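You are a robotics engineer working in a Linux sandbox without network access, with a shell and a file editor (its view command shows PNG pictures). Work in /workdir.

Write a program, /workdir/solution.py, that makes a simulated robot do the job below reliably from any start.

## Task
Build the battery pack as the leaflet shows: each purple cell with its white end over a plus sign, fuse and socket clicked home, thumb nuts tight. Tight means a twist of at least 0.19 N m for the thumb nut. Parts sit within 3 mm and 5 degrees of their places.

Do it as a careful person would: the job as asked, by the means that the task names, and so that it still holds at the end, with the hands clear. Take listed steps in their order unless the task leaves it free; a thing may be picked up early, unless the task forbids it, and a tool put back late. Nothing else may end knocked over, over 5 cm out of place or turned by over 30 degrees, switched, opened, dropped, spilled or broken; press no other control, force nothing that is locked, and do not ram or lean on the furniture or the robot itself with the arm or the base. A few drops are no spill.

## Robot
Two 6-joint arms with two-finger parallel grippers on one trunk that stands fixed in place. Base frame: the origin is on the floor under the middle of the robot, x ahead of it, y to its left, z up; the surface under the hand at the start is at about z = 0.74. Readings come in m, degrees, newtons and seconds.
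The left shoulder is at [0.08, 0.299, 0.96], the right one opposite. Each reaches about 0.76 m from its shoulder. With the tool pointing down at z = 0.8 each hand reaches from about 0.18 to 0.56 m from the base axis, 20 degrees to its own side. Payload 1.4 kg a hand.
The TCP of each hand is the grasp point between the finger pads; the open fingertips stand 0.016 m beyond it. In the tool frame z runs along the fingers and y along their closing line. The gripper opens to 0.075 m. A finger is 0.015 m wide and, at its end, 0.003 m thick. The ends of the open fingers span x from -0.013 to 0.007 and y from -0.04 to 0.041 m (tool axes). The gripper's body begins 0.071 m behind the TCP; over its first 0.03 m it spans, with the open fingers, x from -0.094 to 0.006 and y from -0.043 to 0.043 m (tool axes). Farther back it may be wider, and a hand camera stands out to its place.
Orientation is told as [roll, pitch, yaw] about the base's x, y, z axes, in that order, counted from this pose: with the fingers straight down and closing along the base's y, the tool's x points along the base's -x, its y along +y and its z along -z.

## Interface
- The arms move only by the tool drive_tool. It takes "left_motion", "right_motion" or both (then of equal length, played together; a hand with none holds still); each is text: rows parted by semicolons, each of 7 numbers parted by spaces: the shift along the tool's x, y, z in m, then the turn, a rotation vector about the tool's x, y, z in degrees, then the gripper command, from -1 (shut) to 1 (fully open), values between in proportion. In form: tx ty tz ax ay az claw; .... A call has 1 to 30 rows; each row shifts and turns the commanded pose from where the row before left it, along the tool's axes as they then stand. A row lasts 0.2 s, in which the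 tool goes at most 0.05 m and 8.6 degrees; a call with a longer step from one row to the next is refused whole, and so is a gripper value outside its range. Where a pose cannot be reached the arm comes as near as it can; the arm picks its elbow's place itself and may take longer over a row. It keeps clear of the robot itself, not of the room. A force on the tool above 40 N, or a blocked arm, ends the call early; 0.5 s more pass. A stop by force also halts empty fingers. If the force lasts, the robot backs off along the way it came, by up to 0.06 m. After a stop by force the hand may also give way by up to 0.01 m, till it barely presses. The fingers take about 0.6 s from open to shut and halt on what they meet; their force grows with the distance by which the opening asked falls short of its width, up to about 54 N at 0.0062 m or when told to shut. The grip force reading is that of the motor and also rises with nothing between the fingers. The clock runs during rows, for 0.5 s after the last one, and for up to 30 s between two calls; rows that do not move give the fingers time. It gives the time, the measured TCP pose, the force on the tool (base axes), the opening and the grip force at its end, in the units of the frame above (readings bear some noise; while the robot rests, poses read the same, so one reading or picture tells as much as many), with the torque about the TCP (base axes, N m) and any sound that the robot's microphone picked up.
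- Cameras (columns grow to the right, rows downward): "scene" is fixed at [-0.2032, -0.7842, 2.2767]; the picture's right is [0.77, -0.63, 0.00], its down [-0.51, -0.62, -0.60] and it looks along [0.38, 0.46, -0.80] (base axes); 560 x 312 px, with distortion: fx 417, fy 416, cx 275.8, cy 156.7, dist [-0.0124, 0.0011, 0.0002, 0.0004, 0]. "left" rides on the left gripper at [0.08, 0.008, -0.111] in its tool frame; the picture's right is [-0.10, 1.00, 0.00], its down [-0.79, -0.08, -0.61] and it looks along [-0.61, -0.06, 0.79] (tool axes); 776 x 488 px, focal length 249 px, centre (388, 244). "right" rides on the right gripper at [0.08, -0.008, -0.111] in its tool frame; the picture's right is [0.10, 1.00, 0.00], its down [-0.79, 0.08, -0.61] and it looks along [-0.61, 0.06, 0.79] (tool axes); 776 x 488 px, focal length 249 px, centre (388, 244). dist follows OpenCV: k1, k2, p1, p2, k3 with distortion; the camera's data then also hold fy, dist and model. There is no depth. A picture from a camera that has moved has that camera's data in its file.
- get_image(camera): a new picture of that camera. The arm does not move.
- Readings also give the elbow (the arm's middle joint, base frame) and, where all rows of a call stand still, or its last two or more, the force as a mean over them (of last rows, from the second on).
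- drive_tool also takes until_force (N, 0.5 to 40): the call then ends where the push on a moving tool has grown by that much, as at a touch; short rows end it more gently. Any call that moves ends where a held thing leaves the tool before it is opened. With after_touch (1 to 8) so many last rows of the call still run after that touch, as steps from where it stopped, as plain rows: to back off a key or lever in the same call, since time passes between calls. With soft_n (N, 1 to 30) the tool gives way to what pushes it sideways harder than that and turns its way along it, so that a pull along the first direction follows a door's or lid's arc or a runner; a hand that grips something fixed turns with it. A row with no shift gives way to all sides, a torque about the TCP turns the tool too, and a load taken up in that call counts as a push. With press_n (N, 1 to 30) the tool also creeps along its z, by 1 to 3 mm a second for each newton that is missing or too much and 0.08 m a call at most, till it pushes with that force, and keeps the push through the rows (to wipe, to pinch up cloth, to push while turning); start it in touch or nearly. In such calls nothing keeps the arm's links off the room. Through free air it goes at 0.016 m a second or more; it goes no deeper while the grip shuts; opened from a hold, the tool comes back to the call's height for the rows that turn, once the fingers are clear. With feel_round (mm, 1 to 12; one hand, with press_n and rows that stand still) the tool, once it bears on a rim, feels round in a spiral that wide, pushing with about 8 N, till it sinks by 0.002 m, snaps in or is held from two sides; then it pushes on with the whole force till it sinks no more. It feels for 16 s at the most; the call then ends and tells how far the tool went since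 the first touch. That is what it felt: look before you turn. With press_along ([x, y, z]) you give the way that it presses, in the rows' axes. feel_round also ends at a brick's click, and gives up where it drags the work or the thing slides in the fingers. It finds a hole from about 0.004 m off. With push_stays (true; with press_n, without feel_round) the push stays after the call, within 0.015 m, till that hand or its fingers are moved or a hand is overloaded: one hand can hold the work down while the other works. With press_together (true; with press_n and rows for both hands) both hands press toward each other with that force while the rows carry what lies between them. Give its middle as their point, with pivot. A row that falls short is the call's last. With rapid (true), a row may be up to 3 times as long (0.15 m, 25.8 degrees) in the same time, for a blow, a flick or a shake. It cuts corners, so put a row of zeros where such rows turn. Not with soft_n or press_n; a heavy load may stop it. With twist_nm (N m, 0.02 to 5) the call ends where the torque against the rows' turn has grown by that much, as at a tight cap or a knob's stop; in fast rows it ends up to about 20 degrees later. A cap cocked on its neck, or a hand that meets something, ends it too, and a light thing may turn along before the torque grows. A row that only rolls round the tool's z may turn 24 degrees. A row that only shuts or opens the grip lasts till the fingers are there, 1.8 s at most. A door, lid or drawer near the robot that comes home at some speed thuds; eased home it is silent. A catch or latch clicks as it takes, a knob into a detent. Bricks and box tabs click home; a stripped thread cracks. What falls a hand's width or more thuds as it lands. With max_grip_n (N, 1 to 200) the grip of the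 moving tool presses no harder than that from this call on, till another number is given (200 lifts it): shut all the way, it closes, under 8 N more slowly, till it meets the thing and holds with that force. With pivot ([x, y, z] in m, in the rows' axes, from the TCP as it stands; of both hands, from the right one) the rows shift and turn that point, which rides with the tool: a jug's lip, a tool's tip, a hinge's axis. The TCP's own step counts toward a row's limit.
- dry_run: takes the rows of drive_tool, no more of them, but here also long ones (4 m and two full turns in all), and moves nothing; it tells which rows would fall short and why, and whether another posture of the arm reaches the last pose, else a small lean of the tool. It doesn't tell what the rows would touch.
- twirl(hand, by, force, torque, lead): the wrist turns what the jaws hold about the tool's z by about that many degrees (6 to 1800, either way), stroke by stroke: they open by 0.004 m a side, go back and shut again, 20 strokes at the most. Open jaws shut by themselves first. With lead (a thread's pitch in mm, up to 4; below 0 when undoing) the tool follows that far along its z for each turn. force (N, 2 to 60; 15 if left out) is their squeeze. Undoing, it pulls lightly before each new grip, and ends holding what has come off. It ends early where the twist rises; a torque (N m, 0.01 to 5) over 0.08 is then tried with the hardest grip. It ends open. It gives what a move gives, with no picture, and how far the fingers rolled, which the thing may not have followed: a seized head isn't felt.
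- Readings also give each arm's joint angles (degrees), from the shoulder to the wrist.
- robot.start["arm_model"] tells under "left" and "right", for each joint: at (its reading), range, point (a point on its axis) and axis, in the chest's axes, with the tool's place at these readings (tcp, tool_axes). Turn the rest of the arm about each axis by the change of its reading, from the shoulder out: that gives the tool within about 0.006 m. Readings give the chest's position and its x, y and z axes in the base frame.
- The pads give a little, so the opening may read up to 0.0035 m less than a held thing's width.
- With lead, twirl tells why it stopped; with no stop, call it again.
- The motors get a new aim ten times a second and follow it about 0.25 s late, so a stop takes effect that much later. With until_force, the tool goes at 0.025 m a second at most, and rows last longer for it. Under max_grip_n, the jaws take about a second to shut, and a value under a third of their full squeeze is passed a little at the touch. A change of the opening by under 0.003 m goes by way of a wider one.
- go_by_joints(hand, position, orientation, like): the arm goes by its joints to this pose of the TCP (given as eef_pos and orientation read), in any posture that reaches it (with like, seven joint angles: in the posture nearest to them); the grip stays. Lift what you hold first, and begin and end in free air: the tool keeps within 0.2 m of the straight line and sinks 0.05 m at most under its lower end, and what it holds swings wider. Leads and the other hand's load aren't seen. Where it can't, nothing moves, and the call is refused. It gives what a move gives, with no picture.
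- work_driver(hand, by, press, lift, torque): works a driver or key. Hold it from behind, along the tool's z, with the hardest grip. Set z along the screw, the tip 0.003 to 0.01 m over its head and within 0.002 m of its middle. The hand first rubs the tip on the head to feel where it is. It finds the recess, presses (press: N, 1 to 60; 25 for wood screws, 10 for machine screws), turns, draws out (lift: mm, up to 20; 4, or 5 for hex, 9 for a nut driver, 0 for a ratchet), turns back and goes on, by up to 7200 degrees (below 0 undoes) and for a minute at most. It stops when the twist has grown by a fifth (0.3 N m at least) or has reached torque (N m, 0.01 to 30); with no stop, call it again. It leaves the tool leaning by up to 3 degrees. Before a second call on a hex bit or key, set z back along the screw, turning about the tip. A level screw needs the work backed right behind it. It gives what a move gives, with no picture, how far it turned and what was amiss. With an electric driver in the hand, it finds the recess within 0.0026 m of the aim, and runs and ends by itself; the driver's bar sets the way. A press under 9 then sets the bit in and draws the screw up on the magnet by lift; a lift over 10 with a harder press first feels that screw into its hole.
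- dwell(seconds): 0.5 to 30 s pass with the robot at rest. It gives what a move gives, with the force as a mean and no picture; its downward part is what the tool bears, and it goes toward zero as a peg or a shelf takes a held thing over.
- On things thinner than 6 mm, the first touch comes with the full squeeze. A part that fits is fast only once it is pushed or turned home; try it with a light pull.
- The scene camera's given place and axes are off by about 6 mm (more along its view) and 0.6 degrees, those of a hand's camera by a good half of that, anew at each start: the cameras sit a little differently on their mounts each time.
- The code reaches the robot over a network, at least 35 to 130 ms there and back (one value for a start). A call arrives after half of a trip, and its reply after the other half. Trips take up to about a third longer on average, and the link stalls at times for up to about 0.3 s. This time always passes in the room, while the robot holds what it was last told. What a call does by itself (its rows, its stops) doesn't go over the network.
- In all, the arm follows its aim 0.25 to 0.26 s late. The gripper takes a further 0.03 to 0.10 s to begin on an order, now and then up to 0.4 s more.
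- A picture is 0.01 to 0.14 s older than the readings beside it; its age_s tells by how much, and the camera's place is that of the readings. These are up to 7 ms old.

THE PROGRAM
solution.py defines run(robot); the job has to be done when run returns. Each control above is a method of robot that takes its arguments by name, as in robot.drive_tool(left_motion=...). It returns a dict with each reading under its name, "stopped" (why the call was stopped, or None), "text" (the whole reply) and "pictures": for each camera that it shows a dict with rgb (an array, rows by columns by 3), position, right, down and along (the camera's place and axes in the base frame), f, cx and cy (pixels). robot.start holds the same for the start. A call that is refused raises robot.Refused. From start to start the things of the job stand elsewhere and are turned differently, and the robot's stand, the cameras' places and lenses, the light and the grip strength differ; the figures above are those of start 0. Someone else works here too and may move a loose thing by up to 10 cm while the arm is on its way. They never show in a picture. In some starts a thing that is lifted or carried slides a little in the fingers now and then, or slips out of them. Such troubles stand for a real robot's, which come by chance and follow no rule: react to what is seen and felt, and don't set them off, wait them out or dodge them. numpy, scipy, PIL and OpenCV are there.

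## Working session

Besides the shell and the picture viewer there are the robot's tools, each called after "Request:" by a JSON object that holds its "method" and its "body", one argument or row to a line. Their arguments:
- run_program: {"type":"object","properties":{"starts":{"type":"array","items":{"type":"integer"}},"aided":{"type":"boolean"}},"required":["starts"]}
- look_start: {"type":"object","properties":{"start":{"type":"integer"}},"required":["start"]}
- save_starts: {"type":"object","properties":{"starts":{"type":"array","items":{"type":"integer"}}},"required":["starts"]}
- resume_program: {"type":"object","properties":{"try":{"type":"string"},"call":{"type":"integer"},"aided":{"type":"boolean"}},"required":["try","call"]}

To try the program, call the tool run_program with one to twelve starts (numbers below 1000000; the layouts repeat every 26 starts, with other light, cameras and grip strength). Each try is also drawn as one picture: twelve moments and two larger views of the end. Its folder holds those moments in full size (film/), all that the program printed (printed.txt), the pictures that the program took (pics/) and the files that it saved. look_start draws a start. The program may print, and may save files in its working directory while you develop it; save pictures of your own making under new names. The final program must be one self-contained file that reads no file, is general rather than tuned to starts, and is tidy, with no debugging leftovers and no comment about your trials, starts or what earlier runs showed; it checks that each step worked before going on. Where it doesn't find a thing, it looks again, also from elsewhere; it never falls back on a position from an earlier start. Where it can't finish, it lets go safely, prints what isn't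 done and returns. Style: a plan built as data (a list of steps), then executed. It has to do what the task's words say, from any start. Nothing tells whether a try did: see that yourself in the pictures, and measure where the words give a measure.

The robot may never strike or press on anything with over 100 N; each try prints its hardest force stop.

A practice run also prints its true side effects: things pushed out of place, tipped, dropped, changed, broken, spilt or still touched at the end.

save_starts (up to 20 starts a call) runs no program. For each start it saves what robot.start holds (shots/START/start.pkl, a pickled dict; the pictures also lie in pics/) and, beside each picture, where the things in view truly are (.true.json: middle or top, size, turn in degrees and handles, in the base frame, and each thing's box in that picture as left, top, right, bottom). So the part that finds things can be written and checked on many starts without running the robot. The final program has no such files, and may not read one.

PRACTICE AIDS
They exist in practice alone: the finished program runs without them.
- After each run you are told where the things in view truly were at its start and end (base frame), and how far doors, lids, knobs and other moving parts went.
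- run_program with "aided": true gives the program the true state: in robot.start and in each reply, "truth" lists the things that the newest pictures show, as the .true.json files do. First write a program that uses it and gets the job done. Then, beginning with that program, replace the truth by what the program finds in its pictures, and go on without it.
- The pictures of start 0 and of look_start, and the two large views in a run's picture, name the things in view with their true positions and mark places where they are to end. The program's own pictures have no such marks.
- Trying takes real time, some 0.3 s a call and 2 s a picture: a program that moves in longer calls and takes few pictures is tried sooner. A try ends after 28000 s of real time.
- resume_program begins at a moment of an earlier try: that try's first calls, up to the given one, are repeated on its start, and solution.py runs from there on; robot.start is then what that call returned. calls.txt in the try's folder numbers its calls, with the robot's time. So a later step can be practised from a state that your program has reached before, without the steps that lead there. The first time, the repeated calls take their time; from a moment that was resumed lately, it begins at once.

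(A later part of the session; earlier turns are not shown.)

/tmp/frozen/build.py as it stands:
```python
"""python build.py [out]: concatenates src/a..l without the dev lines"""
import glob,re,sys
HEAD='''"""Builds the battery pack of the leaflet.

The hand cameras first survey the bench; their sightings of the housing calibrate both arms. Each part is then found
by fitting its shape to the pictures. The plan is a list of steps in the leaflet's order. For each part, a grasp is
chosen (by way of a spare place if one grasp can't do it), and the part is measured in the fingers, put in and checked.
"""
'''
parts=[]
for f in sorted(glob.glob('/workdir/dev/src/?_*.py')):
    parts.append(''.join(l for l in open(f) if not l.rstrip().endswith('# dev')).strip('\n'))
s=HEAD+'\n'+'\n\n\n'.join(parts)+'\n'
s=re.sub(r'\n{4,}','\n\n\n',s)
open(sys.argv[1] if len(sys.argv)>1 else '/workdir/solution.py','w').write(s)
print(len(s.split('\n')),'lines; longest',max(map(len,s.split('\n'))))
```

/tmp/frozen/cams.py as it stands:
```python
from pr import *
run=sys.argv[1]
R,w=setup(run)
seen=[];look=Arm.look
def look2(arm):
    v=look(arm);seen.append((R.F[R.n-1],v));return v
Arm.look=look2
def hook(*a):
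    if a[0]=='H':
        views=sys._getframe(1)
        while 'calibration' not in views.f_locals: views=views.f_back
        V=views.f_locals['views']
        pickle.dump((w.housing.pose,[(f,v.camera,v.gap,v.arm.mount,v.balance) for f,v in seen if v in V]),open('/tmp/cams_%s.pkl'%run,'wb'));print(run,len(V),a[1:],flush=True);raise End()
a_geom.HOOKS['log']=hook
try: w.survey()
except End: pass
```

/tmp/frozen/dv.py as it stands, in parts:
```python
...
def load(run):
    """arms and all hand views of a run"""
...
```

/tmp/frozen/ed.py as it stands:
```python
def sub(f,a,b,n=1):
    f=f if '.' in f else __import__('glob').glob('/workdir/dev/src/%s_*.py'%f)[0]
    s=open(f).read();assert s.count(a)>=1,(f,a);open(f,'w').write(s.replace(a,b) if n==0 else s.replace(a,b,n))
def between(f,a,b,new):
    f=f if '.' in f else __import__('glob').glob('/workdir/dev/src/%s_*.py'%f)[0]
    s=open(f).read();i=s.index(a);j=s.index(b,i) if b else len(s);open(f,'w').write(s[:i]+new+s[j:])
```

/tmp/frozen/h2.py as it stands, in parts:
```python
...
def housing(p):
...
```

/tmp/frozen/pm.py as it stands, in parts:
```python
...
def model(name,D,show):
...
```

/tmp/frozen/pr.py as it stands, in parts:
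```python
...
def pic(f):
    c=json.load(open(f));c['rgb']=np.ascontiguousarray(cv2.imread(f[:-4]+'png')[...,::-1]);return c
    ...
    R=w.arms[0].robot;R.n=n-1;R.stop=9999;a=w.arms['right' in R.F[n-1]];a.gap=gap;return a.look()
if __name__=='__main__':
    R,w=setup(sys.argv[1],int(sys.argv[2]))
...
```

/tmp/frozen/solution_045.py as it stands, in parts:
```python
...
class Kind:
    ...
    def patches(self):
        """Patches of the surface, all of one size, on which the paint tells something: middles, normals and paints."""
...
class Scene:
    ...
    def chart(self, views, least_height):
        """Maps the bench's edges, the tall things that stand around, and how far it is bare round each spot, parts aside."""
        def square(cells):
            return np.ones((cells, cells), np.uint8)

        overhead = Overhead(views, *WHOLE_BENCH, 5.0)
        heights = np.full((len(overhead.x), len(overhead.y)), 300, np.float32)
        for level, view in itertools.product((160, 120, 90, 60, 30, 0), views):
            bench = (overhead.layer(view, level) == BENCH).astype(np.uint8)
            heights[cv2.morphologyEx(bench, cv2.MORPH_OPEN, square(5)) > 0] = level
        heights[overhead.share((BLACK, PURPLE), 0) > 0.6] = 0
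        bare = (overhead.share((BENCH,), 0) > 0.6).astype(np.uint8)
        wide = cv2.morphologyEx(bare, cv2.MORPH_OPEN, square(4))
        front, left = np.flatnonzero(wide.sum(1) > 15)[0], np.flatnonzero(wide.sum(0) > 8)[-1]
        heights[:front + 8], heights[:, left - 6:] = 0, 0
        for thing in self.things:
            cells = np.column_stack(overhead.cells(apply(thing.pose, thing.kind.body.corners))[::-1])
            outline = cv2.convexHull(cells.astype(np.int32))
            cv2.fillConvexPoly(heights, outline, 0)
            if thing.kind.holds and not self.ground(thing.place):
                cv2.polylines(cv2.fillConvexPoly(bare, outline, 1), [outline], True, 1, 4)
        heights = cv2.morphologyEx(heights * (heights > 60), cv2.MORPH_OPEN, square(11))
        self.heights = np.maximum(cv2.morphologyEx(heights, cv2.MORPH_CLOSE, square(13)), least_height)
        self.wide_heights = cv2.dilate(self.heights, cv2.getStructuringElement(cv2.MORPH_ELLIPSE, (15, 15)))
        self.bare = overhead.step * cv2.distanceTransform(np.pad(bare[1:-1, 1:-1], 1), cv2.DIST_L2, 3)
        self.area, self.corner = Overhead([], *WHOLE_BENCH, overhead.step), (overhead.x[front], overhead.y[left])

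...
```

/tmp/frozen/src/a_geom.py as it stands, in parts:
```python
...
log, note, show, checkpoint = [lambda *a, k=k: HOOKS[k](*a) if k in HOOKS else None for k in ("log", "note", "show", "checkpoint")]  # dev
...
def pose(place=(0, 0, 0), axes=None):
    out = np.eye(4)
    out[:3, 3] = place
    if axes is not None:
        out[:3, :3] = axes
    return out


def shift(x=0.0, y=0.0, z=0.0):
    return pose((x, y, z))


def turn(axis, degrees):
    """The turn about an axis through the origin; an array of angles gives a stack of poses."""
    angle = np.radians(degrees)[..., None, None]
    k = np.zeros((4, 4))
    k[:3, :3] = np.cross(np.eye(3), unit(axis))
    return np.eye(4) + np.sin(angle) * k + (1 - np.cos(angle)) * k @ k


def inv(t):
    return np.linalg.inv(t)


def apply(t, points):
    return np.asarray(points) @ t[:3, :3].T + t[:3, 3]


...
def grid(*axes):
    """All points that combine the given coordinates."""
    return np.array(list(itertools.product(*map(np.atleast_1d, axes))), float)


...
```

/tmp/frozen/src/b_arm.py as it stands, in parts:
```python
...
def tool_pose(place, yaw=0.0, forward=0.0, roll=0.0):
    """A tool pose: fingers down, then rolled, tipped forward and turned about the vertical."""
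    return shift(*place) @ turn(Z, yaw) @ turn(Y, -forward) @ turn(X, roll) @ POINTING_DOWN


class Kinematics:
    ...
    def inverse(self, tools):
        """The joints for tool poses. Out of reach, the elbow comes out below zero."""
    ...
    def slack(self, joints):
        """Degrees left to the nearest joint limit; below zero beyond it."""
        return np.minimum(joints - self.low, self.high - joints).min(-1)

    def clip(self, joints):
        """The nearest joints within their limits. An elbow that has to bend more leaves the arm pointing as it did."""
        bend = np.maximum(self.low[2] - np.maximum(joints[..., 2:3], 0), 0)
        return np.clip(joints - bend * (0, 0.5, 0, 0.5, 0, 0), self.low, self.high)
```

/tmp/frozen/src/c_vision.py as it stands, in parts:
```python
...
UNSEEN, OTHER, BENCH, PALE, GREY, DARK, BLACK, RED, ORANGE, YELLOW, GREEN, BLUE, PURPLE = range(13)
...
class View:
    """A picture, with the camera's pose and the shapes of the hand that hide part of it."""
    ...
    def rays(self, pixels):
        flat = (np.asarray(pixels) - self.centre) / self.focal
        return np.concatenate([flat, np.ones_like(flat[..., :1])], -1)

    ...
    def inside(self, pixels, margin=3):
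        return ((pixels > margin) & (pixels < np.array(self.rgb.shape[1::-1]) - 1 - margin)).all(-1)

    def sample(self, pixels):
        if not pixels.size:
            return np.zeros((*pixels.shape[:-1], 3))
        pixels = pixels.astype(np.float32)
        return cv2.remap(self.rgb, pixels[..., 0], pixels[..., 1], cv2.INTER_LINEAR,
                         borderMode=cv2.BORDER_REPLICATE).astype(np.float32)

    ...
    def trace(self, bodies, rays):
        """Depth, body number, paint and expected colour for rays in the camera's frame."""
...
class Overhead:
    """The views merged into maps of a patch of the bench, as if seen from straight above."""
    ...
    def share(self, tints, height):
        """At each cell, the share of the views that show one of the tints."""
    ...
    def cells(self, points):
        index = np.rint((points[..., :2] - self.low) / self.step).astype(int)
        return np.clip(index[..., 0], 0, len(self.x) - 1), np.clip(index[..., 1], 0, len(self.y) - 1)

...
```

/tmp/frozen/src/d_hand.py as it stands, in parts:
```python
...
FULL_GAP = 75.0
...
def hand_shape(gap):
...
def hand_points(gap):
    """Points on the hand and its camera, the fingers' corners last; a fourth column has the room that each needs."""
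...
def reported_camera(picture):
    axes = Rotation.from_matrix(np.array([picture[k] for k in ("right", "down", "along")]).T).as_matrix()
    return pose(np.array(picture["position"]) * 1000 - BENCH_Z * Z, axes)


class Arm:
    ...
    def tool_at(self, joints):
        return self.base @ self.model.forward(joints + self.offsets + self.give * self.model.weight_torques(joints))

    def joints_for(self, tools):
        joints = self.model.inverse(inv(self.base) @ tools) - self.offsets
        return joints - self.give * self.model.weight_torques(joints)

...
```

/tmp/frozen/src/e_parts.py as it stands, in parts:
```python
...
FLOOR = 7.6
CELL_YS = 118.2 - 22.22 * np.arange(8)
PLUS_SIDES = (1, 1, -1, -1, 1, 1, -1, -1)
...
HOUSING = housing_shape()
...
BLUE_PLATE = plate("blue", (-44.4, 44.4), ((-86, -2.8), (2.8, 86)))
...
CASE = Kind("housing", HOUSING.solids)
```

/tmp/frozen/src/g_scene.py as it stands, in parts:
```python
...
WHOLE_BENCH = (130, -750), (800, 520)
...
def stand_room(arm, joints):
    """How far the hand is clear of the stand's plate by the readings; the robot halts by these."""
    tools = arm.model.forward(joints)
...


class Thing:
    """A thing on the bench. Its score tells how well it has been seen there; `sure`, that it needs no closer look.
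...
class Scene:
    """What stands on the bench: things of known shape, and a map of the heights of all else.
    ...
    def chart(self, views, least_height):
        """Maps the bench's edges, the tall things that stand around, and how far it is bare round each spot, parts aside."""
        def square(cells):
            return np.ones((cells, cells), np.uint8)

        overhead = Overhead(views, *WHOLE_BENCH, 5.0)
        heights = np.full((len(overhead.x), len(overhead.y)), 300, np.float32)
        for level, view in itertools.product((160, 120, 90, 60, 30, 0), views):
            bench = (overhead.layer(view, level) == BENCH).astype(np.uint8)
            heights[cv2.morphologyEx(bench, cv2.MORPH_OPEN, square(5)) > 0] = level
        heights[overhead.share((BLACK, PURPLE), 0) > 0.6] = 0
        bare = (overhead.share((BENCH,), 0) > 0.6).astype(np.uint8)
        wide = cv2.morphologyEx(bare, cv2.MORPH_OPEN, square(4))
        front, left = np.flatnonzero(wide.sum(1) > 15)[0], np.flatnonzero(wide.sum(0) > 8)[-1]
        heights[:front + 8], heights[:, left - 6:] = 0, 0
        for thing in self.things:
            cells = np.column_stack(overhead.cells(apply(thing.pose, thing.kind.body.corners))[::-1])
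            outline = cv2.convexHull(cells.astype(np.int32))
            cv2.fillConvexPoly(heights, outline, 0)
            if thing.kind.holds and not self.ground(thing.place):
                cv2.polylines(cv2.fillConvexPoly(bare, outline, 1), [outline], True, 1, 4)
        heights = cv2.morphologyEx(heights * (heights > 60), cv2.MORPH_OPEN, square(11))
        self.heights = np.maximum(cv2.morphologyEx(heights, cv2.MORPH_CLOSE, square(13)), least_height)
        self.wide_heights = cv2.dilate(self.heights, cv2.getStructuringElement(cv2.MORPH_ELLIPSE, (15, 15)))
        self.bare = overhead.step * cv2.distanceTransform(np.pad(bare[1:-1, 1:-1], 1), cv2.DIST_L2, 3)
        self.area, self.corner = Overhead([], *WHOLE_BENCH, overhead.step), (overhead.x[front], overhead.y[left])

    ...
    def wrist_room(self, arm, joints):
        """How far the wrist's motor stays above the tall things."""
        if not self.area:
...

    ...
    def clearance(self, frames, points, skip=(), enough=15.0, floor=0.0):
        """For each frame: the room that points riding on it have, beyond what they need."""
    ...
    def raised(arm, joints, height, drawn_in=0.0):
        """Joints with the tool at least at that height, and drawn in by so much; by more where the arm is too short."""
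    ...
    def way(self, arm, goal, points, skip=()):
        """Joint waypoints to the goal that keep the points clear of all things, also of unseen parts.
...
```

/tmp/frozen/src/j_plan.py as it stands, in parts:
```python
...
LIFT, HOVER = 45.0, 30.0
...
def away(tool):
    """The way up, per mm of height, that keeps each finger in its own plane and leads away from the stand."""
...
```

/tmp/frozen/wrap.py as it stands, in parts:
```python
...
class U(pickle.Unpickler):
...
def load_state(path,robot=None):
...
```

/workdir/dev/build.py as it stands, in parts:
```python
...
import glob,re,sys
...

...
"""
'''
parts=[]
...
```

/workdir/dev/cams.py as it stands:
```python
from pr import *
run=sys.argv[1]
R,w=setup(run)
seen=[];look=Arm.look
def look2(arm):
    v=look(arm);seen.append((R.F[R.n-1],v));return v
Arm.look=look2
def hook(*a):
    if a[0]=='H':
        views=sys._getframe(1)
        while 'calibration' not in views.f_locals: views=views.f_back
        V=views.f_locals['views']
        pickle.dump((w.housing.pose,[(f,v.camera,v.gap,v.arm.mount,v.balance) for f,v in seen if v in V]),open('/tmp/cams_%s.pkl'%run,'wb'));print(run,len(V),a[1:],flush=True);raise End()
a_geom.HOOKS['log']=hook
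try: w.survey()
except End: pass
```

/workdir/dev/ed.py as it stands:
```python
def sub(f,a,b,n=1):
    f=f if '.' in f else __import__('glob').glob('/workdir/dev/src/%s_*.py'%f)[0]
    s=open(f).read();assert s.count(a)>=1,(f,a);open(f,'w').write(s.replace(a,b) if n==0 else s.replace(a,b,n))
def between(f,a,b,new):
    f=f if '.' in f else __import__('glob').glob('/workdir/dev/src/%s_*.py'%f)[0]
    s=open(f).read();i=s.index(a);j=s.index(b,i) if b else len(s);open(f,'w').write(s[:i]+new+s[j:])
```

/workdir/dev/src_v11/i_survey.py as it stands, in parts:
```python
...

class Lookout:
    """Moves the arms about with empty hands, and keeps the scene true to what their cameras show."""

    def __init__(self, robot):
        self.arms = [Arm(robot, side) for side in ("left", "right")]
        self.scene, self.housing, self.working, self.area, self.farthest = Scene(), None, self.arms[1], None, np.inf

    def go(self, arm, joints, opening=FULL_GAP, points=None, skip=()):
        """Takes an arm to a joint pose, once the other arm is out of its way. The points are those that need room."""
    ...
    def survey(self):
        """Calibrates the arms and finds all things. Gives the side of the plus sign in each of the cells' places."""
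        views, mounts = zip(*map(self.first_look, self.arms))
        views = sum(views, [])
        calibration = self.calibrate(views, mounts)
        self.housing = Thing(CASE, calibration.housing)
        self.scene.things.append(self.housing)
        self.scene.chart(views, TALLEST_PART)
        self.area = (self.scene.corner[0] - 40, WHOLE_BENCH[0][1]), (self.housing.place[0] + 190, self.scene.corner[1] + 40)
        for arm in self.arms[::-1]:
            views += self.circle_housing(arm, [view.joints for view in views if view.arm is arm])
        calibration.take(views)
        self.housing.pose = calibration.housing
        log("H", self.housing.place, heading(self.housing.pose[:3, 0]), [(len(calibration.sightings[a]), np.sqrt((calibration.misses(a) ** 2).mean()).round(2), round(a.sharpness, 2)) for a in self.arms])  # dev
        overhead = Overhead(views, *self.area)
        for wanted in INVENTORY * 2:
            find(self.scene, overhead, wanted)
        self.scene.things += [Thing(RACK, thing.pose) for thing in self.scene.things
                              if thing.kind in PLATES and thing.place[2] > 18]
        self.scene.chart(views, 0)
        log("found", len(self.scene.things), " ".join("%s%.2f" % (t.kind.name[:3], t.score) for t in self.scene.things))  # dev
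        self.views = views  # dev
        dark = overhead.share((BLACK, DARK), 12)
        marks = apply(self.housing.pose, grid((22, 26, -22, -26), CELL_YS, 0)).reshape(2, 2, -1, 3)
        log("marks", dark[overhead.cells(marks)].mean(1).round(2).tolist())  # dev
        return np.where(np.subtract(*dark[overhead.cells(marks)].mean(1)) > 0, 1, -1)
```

```bash
cd /workdir/dev; grep -n "    def trace" -A24 src/c_vision.py | cut -d- -f2-; cat > b56.py <<'E'
from pr import *
w=load_state('/tmp/045_start56.pkl') if 0 else None
u=U(open('/tmp/045_start56.pkl','rb'));u.robot=None;w=u.load()
arm=w.arms[0];sc=w.scene
c=pic('/workdir/runs/045_start56/pics/139_left.json')
j=arm.model.inverse(reported_camera(c)@inv(arm.told_mount));t=arm.tool_at(j);print('joints',j,'slack',arm.model.slack(j));print(t.round(2).tolist(),HOVER)
t=shift(z=-HOVER)@t;t=shift(*HOVER*away(t))@t
arm.goal=arm.joints=arm.aim=arm.model.clip(arm.joints_for(t));print(arm.goal)
bp=[x for x in sc.things if x.kind is BLUE_PLATE][0];print(bp.pose.round(2).tolist())
bp.pose=shift(477,-38,15)@turn(Z,-19)@pose((0,0,0),bp.pose[:3,:3])
pts=hand_points(FULL_GAP)
for h in (0,50,60,70,85,100,120,145,180,220,280):
    q=sc.raised(arm,arm.goal,h);T=arm.tool_at(q)
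    print(h,q,T[:3,3],'clear',sc.clearance(T,pts,floor=30),'nofloor',sc.clearance(T,pts),'skipall',sc.clearance(T,pts,sc.things,floor=30),'wrist',sc.wrist_room(arm,q).round(1),'stand',stand_room(arm,q[None]))
goal=arm.joints_for(tool_pose((230,470,230),40))
try: print(len(sc.way(arm,goal,pts)))
except Blocked as e: print(e)
im=np.clip(sc.heights*0.8,0,255).astype(np.uint8);im=cv2.cvtColor(im,cv2.COLOR_GRAY2BGR)
im[sc.area.cells(apply(t,pts[:,:3]))]=(0,0,255)
cv2.imwrite('/workdir/v/h.png',cv2.resize(im[::-1,::-1],None,fx=3,fy=3,interpolation=0))
E
python b56.py; cat /tmp/cams.txt
```

```text
118:    def trace(self, bodies, rays):
        """Depth, body number, paint and expected colour for rays in the camera's frame."""
        depth, which = np.full(len(rays), np.inf), np.full(len(rays), -1)
        paint, light = np.zeros(len(rays), int), np.ones(len(rays))
        bodies = list(bodies) + [(shape, self.camera @ at) for shape, at in self.riders]
        for number, (shape, at) in enumerate(bodies):
            eye = inv(at) @ self.camera
            turned = rays @ eye[:3, :3].T
            near = np.flatnonzero(shape.may_meet(eye[:3, 3], turned))
            if len(near):
                reach, solid, normal = shape.cast(eye[:3, 3], turned[near])
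                first = reach < depth[near]
                hit = near[first]
                depth[hit], which[hit] = reach[first], number
                paint[hit] = paint_numbers(shape)[solid[first]]
                light[hit] = 0.7 + 0.3 * normal[first] @ at[2, :3]
        return depth, which, paint, PAINT_COLOURS[paint] * light[:, None]


def colour_balance(views):
    """Gains that give the bench its usual colour in the pictures of one camera."""
    colours = []
    for view in views:
        pixels = view.project(view.camera[:3, 3] * [1, 1, 0] + grid(range(-60, 121, 10), range(-150, 151, 10), 0))
        colours.append(view.sample(pixels[None, view.inside(pixels)])[0])
joints [-26.6  35.6  90.2  19.8  34.2  42.9] slack 41.3628832242497
[[-0.11, 0.99, 0.1, 461.32], [0.71, 0.15, -0.69, 25.79], [-0.7, -0.0, -0.72, 70.08], [0.0, 0.0, 0.0, 1.0]] 30.0
[-26.6  35.7  90.2  19.8  34.2  42.9]
[[-0.88, 0.48, -0.03, 694.24], [-0.48, -0.88, -0.02, 180.37], [-0.04, 0.0, 1.0, 21.45], [0.0, 0.0, 0.0, 1.0]]
0 [-26.6  35.7  90.2  19.8  34.2  42.9] [461.3  25.9  70. ] clear [15.] nofloor [15.] skipall [15.] wrist 227.1 stand [233.4]
50 [-26.6  35.7  90.2  19.8  34.2  42.9] [461.3  25.9  70. ] clear [15.] nofloor [15.] skipall [15.] wrist 227.1 stand [233.4]
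60 [-26.6  35.7  90.2  19.8  34.2  42.9] [461.3  25.9  70. ] clear [15.] nofloor [15.] skipall [15.] wrist 227.1 stand [233.4]
70 [-26.6  35.7  90.2  19.8  34.2  42.9] [461.3  25.9  70. ] clear [15.] nofloor [15.] skipall [15.] wrist 227.1 stand [233.4]
85 [-26.6  33.8  89.2  22.6  34.3  42.9] [461.3  25.9  84.9] clear [15.] nofloor [15.] skipall [15.] wrist 242.0 stand [233.4]
100 [-26.6  32.1  88.1  25.5  34.3  42.9] [461.3  25.9  99.9] clear [15.] nofloor [15.] skipall [15.] wrist 257.0 stand [233.4]
120 [-26.6  30.   86.3  29.3  34.3  43. ] [461.3  25.9 119.9] clear [15.] nofloor [15.] skipall [15.] wrist 276.9 stand [233.4]
145 [-26.5  27.8  83.5  34.3  34.3  43. ] [461.3  25.9 145. ] clear [15.] nofloor [15.] skipall [15.] wrist 301.8 stand [233.5]
180 [-26.5  25.5  78.7  41.5  34.3  43. ] [461.3  25.9 180. ] clear [15.] nofloor [15.] skipall [15.] wrist 336.7 stand [233.5]
220 [-26.5  23.9  71.8  50.1  34.3  43.1] [461.3  25.9 220. ] clear [15.] nofloor [15.] skipall [15.] wrist 376.6 stand [233.6]
280 [-26.4  24.2  57.7  63.9  34.4  43.1] [461.3  25.9 280. ] clear [15.] nofloor [15.] skipall [15.] wrist 436.6 stand [233.6]
there is no free way for the left arm
045_start75 42 (array([570.4, -80.1,   2. ]), 0.1750095054991162, [(18, 1.38, 0.7), (19, 1.53, 0.6)])
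045_start56 33 (array([ 568.8, -142.2,    2. ]), -0.5612248048121962, [(9, 0.93, 0.68), (18, 1.43, 0.57)])
```

View /workdir/v/h.png

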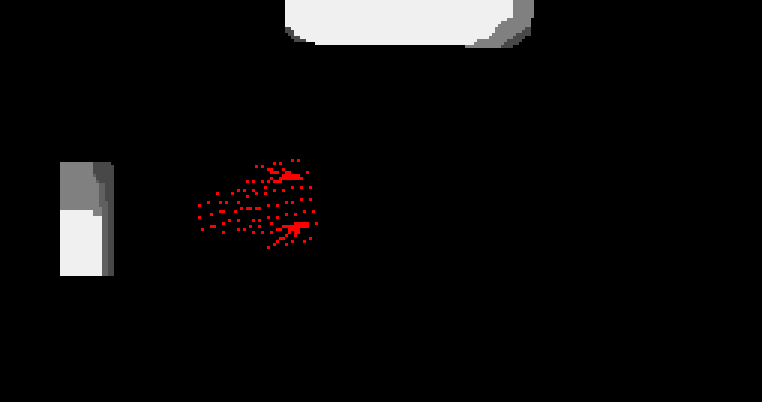

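```bash
cd /workdir/dev; cat >> b56.py <<'E'
T=arm.tool_at(goal);print('park',sc.clearance(T,pts,floor=30),sc.wrist_room(arm,goal),stand_room(arm,goal[None]),sc.corner,WHOLE_BENCH,sc.cruise,w.working.side)
for a in w.arms:
    T=tool_pose((230,470*a.sign,230),40*a.sign);W=apply(T,pts[:,:3]);h=sc.heights[sc.area.cells(W)];print(a.side,sc.clearance(T,pts),W[h>W[:,2]-12][:5],h.max())
E
python b56.py | tail -12; cat /tmp/cams.txt
```

```text
70 [-26.6  35.7  90.2  19.8  34.2  42.9] [461.3  25.9  70. ] clear [15.] nofloor [15.] skipall [15.] wrist 227.1 stand [233.4]
85 [-26.6  33.8  89.2  22.6  34.3  42.9] [461.3  25.9  84.9] clear [15.] nofloor [15.] skipall [15.] wrist 242.0 stand [233.4]
100 [-26.6  32.1  88.1  25.5  34.3  42.9] [461.3  25.9  99.9] clear [15.] nofloor [15.] skipall [15.] wrist 257.0 stand [233.4]
120 [-26.6  30.   86.3  29.3  34.3  43. ] [461.3  25.9 119.9] clear [15.] nofloor [15.] skipall [15.] wrist 276.9 stand [233.4]
145 [-26.5  27.8  83.5  34.3  34.3  43. ] [461.3  25.9 145. ] clear [15.] nofloor [15.] skipall [15.] wrist 301.8 stand [233.5]
180 [-26.5  25.5  78.7  41.5  34.3  43. ] [461.3  25.9 180. ] clear [15.] nofloor [15.] skipall [15.] wrist 336.7 stand [233.5]
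220 [-26.5  23.9  71.8  50.1  34.3  43.1] [461.3  25.9 220. ] clear [15.] nofloor [15.] skipall [15.] wrist 376.6 stand [233.6]
280 [-26.4  24.2  57.7  63.9  34.4  43.1] [461.3  25.9 280. ] clear [15.] nofloor [15.] skipall [15.] wrist 436.6 stand [233.6]
there is no free way for the left arm
park [15.] 365.5069524588308 [155.3] (300.0, 450.0) ((130, -750), (800, 520)) 0.0 left
left [15.] [] 0.0
right [15.] [] 0.0
045_start75 42 (array([570.4, -80.1,   2. ]), 0.1750095054991162, [(18, 1.38, 0.7), (19, 1.53, 0.6)])
045_start56 33 (array([ 568.8, -142.2,    2. ]), -0.5612248048121962, [(9, 0.93, 0.68), (18, 1.43, 0.57)])
045_start58 42 (array([471. ,  66.6,   2. ]), -0.1942160021800939, [(19, 1.2, 0.84), (15, 1.09, 0.79)])
045_start57 42 (array([419. ,  16.5,   2. ]), -0.23958719780515514, [(18, 1.11, 0.76), (17, 1.01, 0.71)])
045_start60 42 (array([ 471.2, -181.5,    2. ]), 0.1275510289546954, [(16, 1.21, 0.69), (18, 1.11, 0.82)])
045_start59 42 (array([ 469. , -130.4,    2. ]), 0.30443729406600967, [(18, 1.18, 0.71), (16, 1.06, 0.78)])
045_start61 42 (array([520.6, -73.1,   2. ]), 1.0610319991547084, [(18, 1.15, 0.79), (19, 1.17, 0.79)])
045_start62 42 (array([523.9, -76.9,   2. ]), 0.5824746276062311, [(18, 0.94, 0.74), (17, 1.13, 0.76)])
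045_start63 42 (array([470. , -81.5,   2. ]), 0.13769470370734252, [(16, 1.13, 0.7), (18, 1.16, 0.76)])
```

```bash
cd /workdir/dev; cat /tmp/cams.txt | cut -c1-16 | tr '\n' ' '; pgrep -f cams.py | wc -l; sed -n 1,20p src/g_scene.py; grep -n "^FLOOR\|^PLUS_SIDES" src/*.py; grep -n "WORK_DEPTH\|\.chart(" src/*.py; grep -n "^def grid" -A4 src/a_geom.py
cat > pl.py <<'E'
from pr import *
def contrasts(views, housing):
    spots = apply(housing, grid(CELL_YS, (1, -1), 0)[:, None, [1, 0, 2]] * np.c_[(22, 25, 28) * 3, np.ones((9, 2))] + grid(0, np.repeat((-4, 0, 4), 3), FLOOR)).reshape(-1, 3)
    out=[]
    for view in views:
        local = apply(inv(view.camera), spots)
        pixels = view.pixels(local)
        seen = (local[:, 2] > 20) & view.inside(pixels) & (view.trace([(HOUSING, housing)], view.rays(pixels))[0] > local[:, 2] - 2)
        light = np.log(view.sample(pixels[None])[0].mean(1) + 10).reshape(8, 2, -1)
        both=seen.reshape(8, 2, -1).all(1)
        out.append(np.where(both,light[:,1]-light[:,0],np.nan))
    return np.hstack(out)
def load(f):
    H,V=pickle.load(open(f,'rb'));views=[]
    for g,cam,gap,mount,bal in V:
        v=View(pic(g),cam);v.riders=[(hand_shape(gap),inv(mount))];v.balance=bal;views.append(v)
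    return H,views
if __name__=='__main__':
  np.set_printoptions(precision=2)
  for f in sorted(glob.glob('/tmp/cams_*.pkl')):
    H,views=load(f);c=contrasts(views,H)
    print(f[10:-4],np.nanmean(c,1)*PLUS_SIDES,'votes',np.nanmean(np.sign(c),1)*PLUS_SIDES,np.isfinite(c).sum(1))
E
python pl.py
```

```text
045_start75 42 ( 045_start56 33 ( 045_start58 42 ( 045_start57 42 ( 045_start60 42 ( 045_start59 42 ( 045_start61 42 ( 045_start62 42 ( 045_start63 42 ( 045_start65 42 ( 045_start64 41 ( 3
from f_calib import *  # dev

# ---------------------------------------------------------------- the scene and ways through it

# The hands keep ahead of the robot's trunk and shoulders, and of the plate of its stand, which juts out over the bench.
STAND_X, STAND_UNDERSIDE, STAND_TOP, TRUNK_X = 166.0, 50.0, 128.0, 100.0
SHOULDER_X, SHOULDER_Y, SHOULDER_Z, SHOULDER_RADIUS = 60.0, 299.0, 262.0, 80.0
WHOLE_BENCH = (130, -750), (800, 520)
TALLEST_PART = 42.0
BERTH = 12.0
# The end of the wrist's motor, which sticks out ahead of the wrist.
MOTOR_REACH, MOTOR_RADIUS = 62.0, 38.0


def behind_stand(eyes, places):
    """How far each line of sight passes behind the front edge of the stand's plate."""
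    share = np.clip((STAND_TOP - places[..., 2]) / np.maximum(eyes[..., 2] - places[..., 2], 1), 0, 1)
    return STAND_X - places[..., 0] - share * (eyes[..., 0] - places[..., 0])


src/e_parts.py:7:FLOOR = 7.6
src/e_parts.py:9:PLUS_SIDES = (1, 1, -1, -1, 1, 1, -1, -1)
src/i_survey.py:8:WORK_DEPTH = 300.0
src/i_survey.py:98:        glimpse.chart(views, 0)
src/i_survey.py:99:        self.farthest = glimpse.corner[0] + WORK_DEPTH
src/i_survey.py:157:        self.scene.chart(views, TALLEST_PART)
src/i_survey.py:169:        self.scene.chart(views, 0)
81:def grid(*axes):
82-    """All points that combine the given coordinates."""
83-    return np.array(list(itertools.product(*map(np.atleast_1d, axes))), float)
84-
85-
045_start56 [1.41 1.32 1.36 1.27 1.33 1.33 1.46 1.52] votes [1.   1.   1.   1.   1.   0.94 1.   1.  ] [31 41 39 40 37 34 38 45]
045_start57 [1.66 1.55 1.72 1.58 1.58 1.6  1.5  1.53] votes [1.   1.   1.   0.98 1.   1.   1.   1.  ] [ 51  76  76  82  90  86 105  86]
045_start58 [1.66 1.67 1.59 1.74 1.82 1.76 1.87 1.68] votes [1.   1.   0.91 0.92 0.97 1.   1.   1.  ] [43 62 66 74 75 71 74 58]
045_start59 [1.84 1.74 1.83 1.65 1.57 1.59 1.74 1.58] votes [1.   1.   1.   1.   1.   0.97 1.   0.96] [52 80 84 81 85 61 59 55]
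045_start60 [1.83 1.77 1.65 1.65 1.53 1.76 1.61 1.79] votes [1.   1.   1.   1.   0.98 0.97 1.   1.  ] [65 84 85 84 84 75 63 48]
045_start61 [1.61 1.68 1.96 1.88 1.82 1.84 1.83 1.74] votes [1.   0.97 0.92 1.   1.   1.   1.   1.  ] [38 68 79 82 80 74 70 45]
045_start62 [1.43 1.6  1.87 1.88 1.58 1.57 1.7  1.43] votes [0.95 1.   1.   1.   0.97 0.97 1.   0.96] [38 68 74 69 67 69 72 47]
045_start63 [1.61 1.72 1.59 1.64 1.66 1.62 1.55 1.42] votes [1.   0.97 1.   1.   1.   0.9  1.   0.94] [46 64 87 86 91 98 90 66]
045_start64 [1.61 1.42 1.39 1.44 1.43 1.45 1.3  1.21] votes [0.96 0.9  0.83 0.86 0.9  1.   0.87 0.71] [50 77 83 84 81 73 62 45]
045_start65 [1.67 1.61 1.76 1.74 1.44 1.52 1.78 1.71] votes [0.97 0.98 1.   1.   0.96 0.95 1.   1.  ] [73 94 91 81 79 81 70 69]
045_start75 [1.19 1.28 1.38 1.23 1.1  1.25 1.41 1.38] votes [0.92 0.82 0.91 0.85 0.68 0.8  1.   0.91] [26 45 45 47 50 49 45 45]
```

```bash
cd /workdir/dev; while pgrep -f cams.py >/dev/null; do sleep 2; done; python - <<'E'
from ed import *
sub('i','''        dark = overhead.share((BLACK, DARK), 12)
        marks = apply(self.housing.pose, grid((22, 26, -22, -26), CELL_YS, 0)).reshape(2, 2, -1, 3)
        log("marks", dark[overhead.cells(marks)].mean(1).round(2).tolist())  # dev
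        return np.where(np.subtract(*dark[overhead.cells(marks)].mean(1)) > 0, 1, -1)''','''        return read_plus_sides(views, self.housing.pose)''')
sub('i','''class Lookout:''','''def read_plus_sides(views, housing):
    """For each cell's place, the end with the plus sign. Its black label is darker than the other end in the same picture.

    Where no picture shows both ends, the leaflet decides."""
    label = grid((22, 25, 28), (-4, 0, 4), FLOOR)
    spots = apply(housing, np.vstack([label * (side, 1, 1) + y * Y for side in (1, -1) for y in CELL_YS]))
    contrast = np.array(PLUS_SIDES, float)
    for view in views:
        local = apply(inv(view.camera), spots)
        pixels = view.pixels(local)
        depth = view.trace([(HOUSING, housing)], view.rays(pixels))[0]
        seen = (local[:, 2] > 20) & view.inside(pixels) & (depth > local[:, 2] - 2)
        far, near = np.log(view.sample(pixels[None])[0].mean(1) + 10).reshape(2, len(CELL_YS), -1)
        contrast += ((near - far) * seen.reshape(2, *far.shape).all(0)).sum(1)
    return np.where(contrast > 0, 1, -1)


class Lookout:''')
sub('i','WORK_DEPTH = 300.0\n','')
sub('g','''TALLEST_PART = 42.0
''','''# The first look round takes the hands over this much of the bench, so nothing there can be taller than SWEPT_HEIGHT.
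WORK_DEPTH, WORK_RIGHT, SWEPT_HEIGHT = 300.0, -500.0, 160.0
TALLEST_PART = 42.0
''')
sub('g','''        heights[:front + 8], heights[:, left - 6:] = 0, 0
''','''        heights[:front + 8], heights[:, left - 6:] = 0, 0
        swept = (overhead.x[:, None] < overhead.x[front] + WORK_DEPTH) & (overhead.y > WORK_RIGHT)
        heights[swept] = np.minimum(heights[swept], SWEPT_HEIGHT)
''')
E
cat > eq.py <<'E'
from pl import *
import g_scene
T=[]
for f in sorted(glob.glob('/tmp/cams_*.pkl'))[int(sys.argv[1])::2]:
    H,views=load(f);p=read_plus_sides(views,H);r=[]
    for V in (views[:24],views):
        m=[]
        for cap in (999,160):
            g_scene.SWEPT_HEIGHT=cap;s=Scene();s.things=[Thing(CASE,H)];s.chart(V,0);m.append(s.heights)
        sw=(s.area.x[:,None]<s.corner[0]+300)&(s.area.y>-500)
        r.append((int((m[0]!=m[1]).sum()),int((m[0][sw]>0).sum())))
    print(f[10:-4],'plus ok',(p==PLUS_SIDES).all(),'(changed, tall in swept)',r,s.corner,flush=True)
    if '56' in f:
        pal=np.random.default_rng(1).integers(0,255,(20,3)).astype(np.uint8);pal[BENCH]=(255,160,60);pal[PALE]=(255,255,255)
        vs=[views[i] for i in (0,1,6,7)]
        cv2.imwrite('/workdir/v/g.png',cv2.resize(np.vstack([np.hstack([v.rgb[...,::-1],pal[v.tints]]) for v in vs]),None,fx=.6,fy=.6))
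E
python eq.py 0 & python eq.py 1; wait
```

```text
042_start37 plus ok True (changed, tall in swept) [(0, 0), (0, 0)] (205.0, 360.0)
042_start30 plus ok True (changed, tall in swept) [(0, 0), (0, 0)] (295.0, 295.0)
042_start49 plus ok True (changed, tall in swept) [(0, 0), (0, 0)] (305.0, 360.0)
042_start43 plus ok True (changed, tall in swept) [(0, 0), (0, 0)] (245.0, 470.0)
045_start56 plus ok True (changed, tall in swept) [(302, 683), (302, 683)] (300.0, 450.0)
042_start55 plus ok True (changed, tall in swept) [(0, 0), (0, 0)] (200.0, 405.0)
045_start58 plus ok True (changed, tall in swept) [(0, 0), (0, 0)] (205.0, 505.0)
045_start57 plus ok True (changed, tall in swept) [(0, 0), (0, 0)] (155.0, 455.0)
045_start60 plus ok True (changed, tall in swept) [(0, 0), (0, 0)] (205.0, 260.0)
045_start59 plus ok True (changed, tall in swept) [(0, 0), (0, 0)] (200.0, 310.0)
045_start62 plus ok True (changed, tall in swept) [(0, 0), (0, 0)] (250.0, 365.0)
045_start64 plus ok True (changed, tall in swept) [(0, 0), (0, 0)] (205.0, 320.0)
045_start61 plus ok True (changed, tall in swept) [(0, 0), (0, 0)] (245.0, 370.0)
045_start66 plus ok True (changed, tall in swept) [(0, 0), (0, 0)] (295.0, 295.0)
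045_start63 plus ok True (changed, tall in swept) [(0, 0), (0, 0)] (205.0, 360.0)
045_start65 plus ok True (changed, tall in swept) [(0, 0), (0, 0)] (140.0, 250.0)
045_start75 plus ok True (changed, tall in swept) [(0, 0), (0, 0)] (305.0, 360.0)
```

```bash
cd /workdir/dev; python build.py /workdir/dev/solution_new.py; diff solution_045.py solution_new.py; cmp solution_045.py ../solution.py && echo "solution.py is still the run-045 version"; cat stub.sh; sed -n 20,80p wrap.py
```

```text
3195 lines; longest 140
1253a1254,1255
> # The first look round takes the hands over this much of the bench, so nothing there can be taller than SWEPT_HEIGHT.
> WORK_DEPTH, WORK_RIGHT, SWEPT_HEIGHT = 300.0, -500.0, 160.0
1321a1324,1325
>         swept = (overhead.x[:, None] < overhead.x[front] + WORK_DEPTH) & (overhead.y > WORK_RIGHT)
>         heights[swept] = np.minimum(heights[swept], SWEPT_HEIGHT)
1706d1709
< WORK_DEPTH = 300.0
1737a1741,1757
> def read_plus_sides(views, housing):
>     """For each cell's place, the end with the plus sign. Its black label is darker than the other end in the same picture.
> 
>     Where no picture shows both ends, the leaflet decides."""
>     label = grid((22, 25, 28), (-4, 0, 4), FLOOR)
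>     spots = apply(housing, np.vstack([label * (side, 1, 1) + y * Y for side in (1, -1) for y in CELL_YS]))
>     contrast = np.array(PLUS_SIDES, float)
>     for view in views:
>         local = apply(inv(view.camera), spots)
>         pixels = view.pixels(local)
>         depth = view.trace([(HOUSING, housing)], view.rays(pixels))[0]
>         seen = (local[:, 2] > 20) & view.inside(pixels) & (depth > local[:, 2] - 2)
>         far, near = np.log(view.sample(pixels[None])[0].mean(1) + 10).reshape(2, len(CELL_YS), -1)
>         contrast += ((near - far) * seen.reshape(2, *far.shape).all(0)).sum(1)
>     return np.where(contrast > 0, 1, -1)
> 
> 
1865,1867c1885
<         dark = overhead.share((BLACK, DARK), 12)
<         marks = apply(self.housing.pose, grid((22, 26, -22, -26), CELL_YS, 0)).reshape(2, 2, -1, 3)
<         return np.where(np.subtract(*dark[overhead.cells(marks)].mean(1)) > 0, 1, -1)
---
>         return read_plus_sides(views, self.housing.pose)
solution.py is still the run-045 version
#!/bin/bash
# stub.sh "args": writes the dev stub
printf 'import sys; sys.path.insert(0,"/workdir/dev")\nimport main\ndef run(robot): main.run(robot,%s)\n' "$1" > /workdir/solution.py
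    u=U(open(path,'rb'));u.robot=robot;w=u.load()
    import b_arm
    for a in w.arms:
        m=a.model;m.low,m.high=b_arm.JOINT_LOW.copy(),b_arm.JOINT_HIGH.copy();(m.low if a.side=='left' else m.high)[0]=-a.sign*b_arm.INWARD_SWING
        for k,v in dict(astray=False,clicks=0).items(): a.__dict__.setdefault(k,v)
    sc=w.scene;sc.__dict__.setdefault('cruise',0.)
    if 'wide_heights' not in sc.__dict__: sc.wide_heights=cv2.dilate(sc.heights,cv2.getStructuringElement(cv2.MORPH_ELLIPSE,(15,15)))
    return w
def states(run): return sorted(glob.glob(folder(run)+'/ck_*.pkl'),key=lambda f:int(f.split('ck_')[1].split('_')[0]))
def crop(v,c,half,size=300):
    e=v.camera[:3,3];z=unit(c-e);x=unit(np.cross(z,v.camera[:3,1]));y=np.cross(z,x);d=np.linalg.norm(c-e)
    g=(np.arange(size)+.5)/size*2-1
    px=v.project(c+half*g[None,:,None]*x+half*g[:,None,None]*y).astype('f')
    def proj(Q):
        Q=Q-e;Q=Q*d/(Q@z)[...,None];return np.stack([(Q@x/half+1)*size/2-.5,(Q@y/half+1)*size/2-.5],-1)
    return np.ascontiguousarray(cv2.remap(v.rgb,px[...,0],px[...,1],cv2.INTER_CUBIC)),proj
def install(robot,verbose=False):
    t0=time.time();os.makedirs('dbg',exist_ok=True);out=open('log.txt','w');count=[0]
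    def fmt(a): return ' '.join('%.2f'%x if isinstance(x,(float,np.floating)) else str(x) for x in a)
    def log(*a): out.write('%d %s\n'%(robot.n,fmt(a)));out.flush()
    def show(label,view,centre,half,fits):
        im,proj=crop(view,np.array(centre,float),half,400)
        for k,(e,at) in enumerate(fits):
            if len(e.points):
                for p,w,d in zip(proj(apply(at,e.points)),e.weight,e.misses(at)):
                    if np.abs(p).max()<1000: cv2.circle(im,tuple((p*16).astype(int)),10,((0,255,0),(0,255,255))[k%2] if w>.3 and abs(d)<.7 else (255,0,255),-1,cv2.LINE_AA,4)
        cv2.putText(im,'%d %s'%(robot.n,label),(3,14),0,.5,(255,255,0),1,cv2.LINE_AA);count[0]+=1
        cv2.imwrite('dbg/%04d_%03d.jpg'%(robot.n,count[0]),im[...,::-1],[1,92])
    def checkpoint(state,label):
        P(open('ck_%d_%s.pkl'%(robot.n,label.replace(' ','')),'wb')).dump(state);log('=====',label,'t',int(time.time()-t0),'cpu',int(time.process_time()))
    a_geom.HOOKS.update(log=log,show=show,checkpoint=checkpoint)
    if verbose: a_geom.HOOKS['note']=log
```

View /workdir/v/g.png

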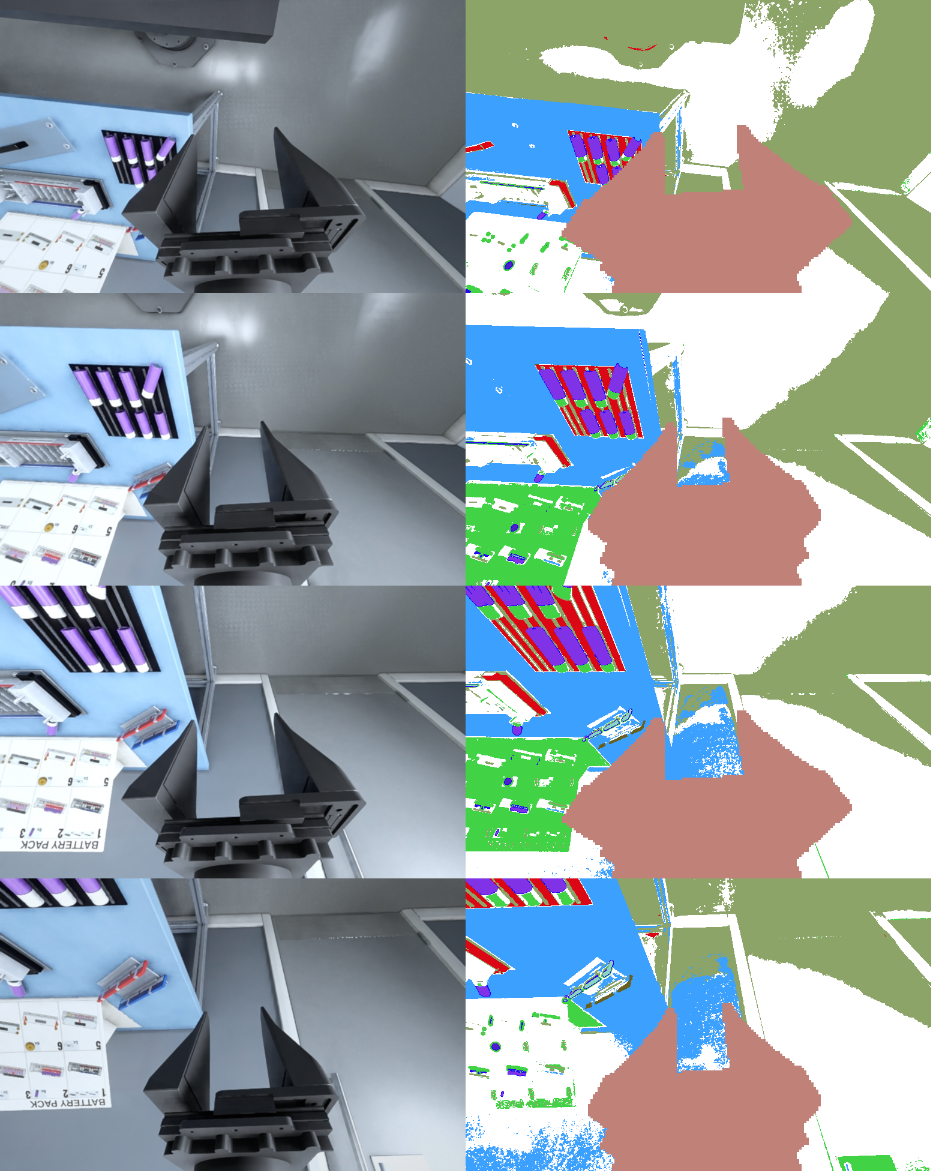

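```bash
cd /workdir/dev; python - <<'E'
from ed import *
sub('g','''        front, left = np.flatnonzero(wide.sum(1) > 15)[0], np.flatnonzero(wide.sum(0) > 8)[-1]
        heights[:front + 8], heights[:, left - 6:] = 0, 0
''','''        patches = cv2.connectedComponents(cv2.dilate(wide, square(9)))[1]
        wide[patches != np.bincount(patches[wide > 0]).argmax()] = 0
        front, left = np.flatnonzero(wide.sum(1) > 15)[0], np.flatnonzero(wide.sum(0) > 8)[-1]
        heights[:front + 8], heights[:, left - 6:], bare[:, left + 6:] = 0, 0, 0
''')
E
python build.py /workdir/dev/solution_new.py
cat > eq.py <<'E'
from pl import *
import solution_045 as O, solution_new as N
for f in sorted(glob.glob('/tmp/cams_*.pkl'))[::-1][int(sys.argv[1])::2]:
    H,views=load(f);r=[]
    for V in (views[:6],views[12:18],views[:24],views):
        S=[]
        for M in (O,N):
            s=M.Scene();s.things=[M.Thing(M.CASE,H)]*(len(V)>6);s.chart(V,0);S.append(s)
        a,b=S;same=a.corner==b.corner and (a.heights==b.heights).all() and (a.bare==b.bare).all() if len(V)>6 else a.corner[0]==b.corner[0]
        r.append('same' if same else (a.corner,b.corner,int((a.heights!=b.heights).sum()),int((a.bare!=b.bare).sum()),int((b.heights[:90]>0).sum())))
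    print(f[10:-4],(N.read_plus_sides(views,H)==PLUS_SIDES).all(),r,flush=True)
E
timeout 150 python eq.py 0 & timeout 150 python eq.py 1; wait
```

```text
3197 lines; longest 140
045_start75 True ['same', 'same', 'same', 'same']
045_start66 True ['same', 'same', 'same', 'same']
045_start65 True ['same', 'same', 'same', 'same']
045_start64 True ['same', 'same', 'same', 'same']
045_start62 True ['same', 'same', 'same', 'same']
045_start63 True ['same', 'same', 'same', 'same']
045_start61 True ['same', 'same', 'same', 'same']
045_start60 True ['same', 'same', 'same', 'same']
045_start58 True ['same', 'same', 'same', 'same']
045_start59 True ['same', 'same', ((200.0, 310.0), (200.0, 310.0), 0, 2, 72), ((200.0, 310.0), (200.0, 310.0), 0, 2, 66)]
045_start56 True ['same', 'same', ((300.0, 450.0), (300.0, 450.0), 302, 9, 683), ((300.0, 450.0), (300.0, 450.0), 302, 9, 683)]
045_start57 True ['same', 'same', 'same', 'same']
042_start49 True ['same', 'same', 'same', 'same']
042_start55 True ['same', 'same', 'same', 'same']
042_start37 True ['same', 'same', 'same', 'same']
042_start43 True ['same', 'same', 'same', 'same']
042_start30 True ['same', 'same', 'same', 'same']
```

```bash
cd /workdir/dev; cat > col.py <<'E'
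from pl import *
for f in sorted(glob.glob('/tmp/cams_*.pkl'))[::-1][int(sys.argv[1])::2]:
    H,views=load(f)
    o=Overhead(views,*WHOLE_BENCH,5.0);bare=(o.share((BENCH,),0)>.6).astype(np.uint8);wide=cv2.morphologyEx(bare,cv2.MORPH_OPEN,np.ones((4,4),np.uint8))
    front,left=np.flatnonzero(wide.sum(1)>15)[0],np.flatnonzero(wide.sum(0)>8)[-1]
    print(f[10:-4],o.x[front],o.y[left],'near strip',[o.y[np.flatnonzero(wide[front:front+k].sum(0)>8)[-1]] for k in (20,30,40,60)],'thr',[o.y[np.flatnonzero(wide.sum(0)>t)[-1]] for t in (20,30,40)],wide.sum(0)[left-(40 if '56' in f else 5):left+2].tolist(),flush=True)
E
timeout 100 python col.py 0 & timeout 100 python col.py 1; wait
```

```text
045_start66 295.0 295.0 near strip [275.0, 295.0, 295.0, 295.0] thr [295.0, 290.0, 290.0] [97, 92, 88, 85, 83, 23, 0]
045_start75 305.0 360.0 near strip [355.0, 355.0, 355.0, 355.0] thr [355.0, 355.0, 355.0] [81, 81, 85, 85, 85, 18, 0]
045_start64 205.0 320.0 near strip [310.0, 310.0, 310.0, 310.0] thr [320.0, 315.0, 315.0] [119, 119, 119, 111, 67, 27, 0]
045_start65 140.0 250.0 near strip [250.0, 250.0, 250.0, 250.0] thr [250.0, 245.0, 245.0] [124, 127, 127, 127, 102, 22, 0]
045_start62 250.0 365.0 near strip [355.0, 360.0, 365.0, 365.0] thr [365.0, 365.0, 365.0] [93, 93, 95, 94, 86, 62, 0]
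045_start63 205.0 360.0 near strip [355.0, 355.0, 355.0, 360.0] thr [355.0, 355.0, 355.0] [119, 119, 119, 119, 119, 14, 0]
045_start61 245.0 370.0 near strip [360.0, 360.0, 365.0, 365.0] thr [370.0, 370.0, 365.0] [103, 105, 105, 104, 76, 39, 0]
045_start60 205.0 260.0 near strip [255.0, 255.0, 255.0, 255.0] thr [260.0, 260.0, 260.0] [115, 116, 116, 116, 116, 61, 0]
045_start59 200.0 310.0 near strip [305.0, 305.0, 305.0, 305.0] thr [310.0, 310.0, 310.0] [119, 119, 119, 119, 119, 63, 0]
045_start58 205.0 505.0 near strip [505.0, 505.0, 505.0, 505.0] thr [505.0, 505.0, 505.0] [112, 113, 113, 113, 113, 111, 0]
045_start56 300.0 450.0 near strip [295.0, 295.0, 295.0, 295.0] thr [405.0, 305.0, 300.0] [53, 54, 54, 55, 93, 98, 98, 98, 98, 98, 47, 32, 24, 7, 10, 14, 14, 14, 16, 17, 18, 20, 20, 21, 22, 22, 23, 23, 23, 23, 23, 22, 18, 18, 18, 16, 16, 16, 16, 14, 12, 8]
045_start57 155.0 455.0 near strip [455.0, 455.0, 455.0, 455.0] thr [455.0, 455.0, 455.0] [122, 125, 127, 127, 127, 127, 0]
042_start49 305.0 360.0 near strip [355.0, 355.0, 355.0, 355.0] thr [360.0, 355.0, 355.0] [84, 88, 89, 89, 89, 28, 0]
042_start55 200.0 405.0 near strip [405.0, 405.0, 405.0, 405.0] thr [405.0, 405.0, 405.0] [88, 107, 111, 111, 111, 111, 0]
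042_start37 205.0 360.0 near strip [355.0, 355.0, 355.0, 360.0] thr [360.0, 360.0, 355.0] [119, 119, 119, 119, 114, 38, 0]
042_start43 245.0 470.0 near strip [460.0, 460.0, 460.0, 465.0] thr [470.0, 470.0, 465.0] [111, 111, 111, 110, 79, 31, 0]
042_start30 295.0 295.0 near strip [295.0, 295.0, 295.0, 295.0] thr [295.0, 295.0, 295.0] [93, 98, 98, 98, 98, 91, 0]
```

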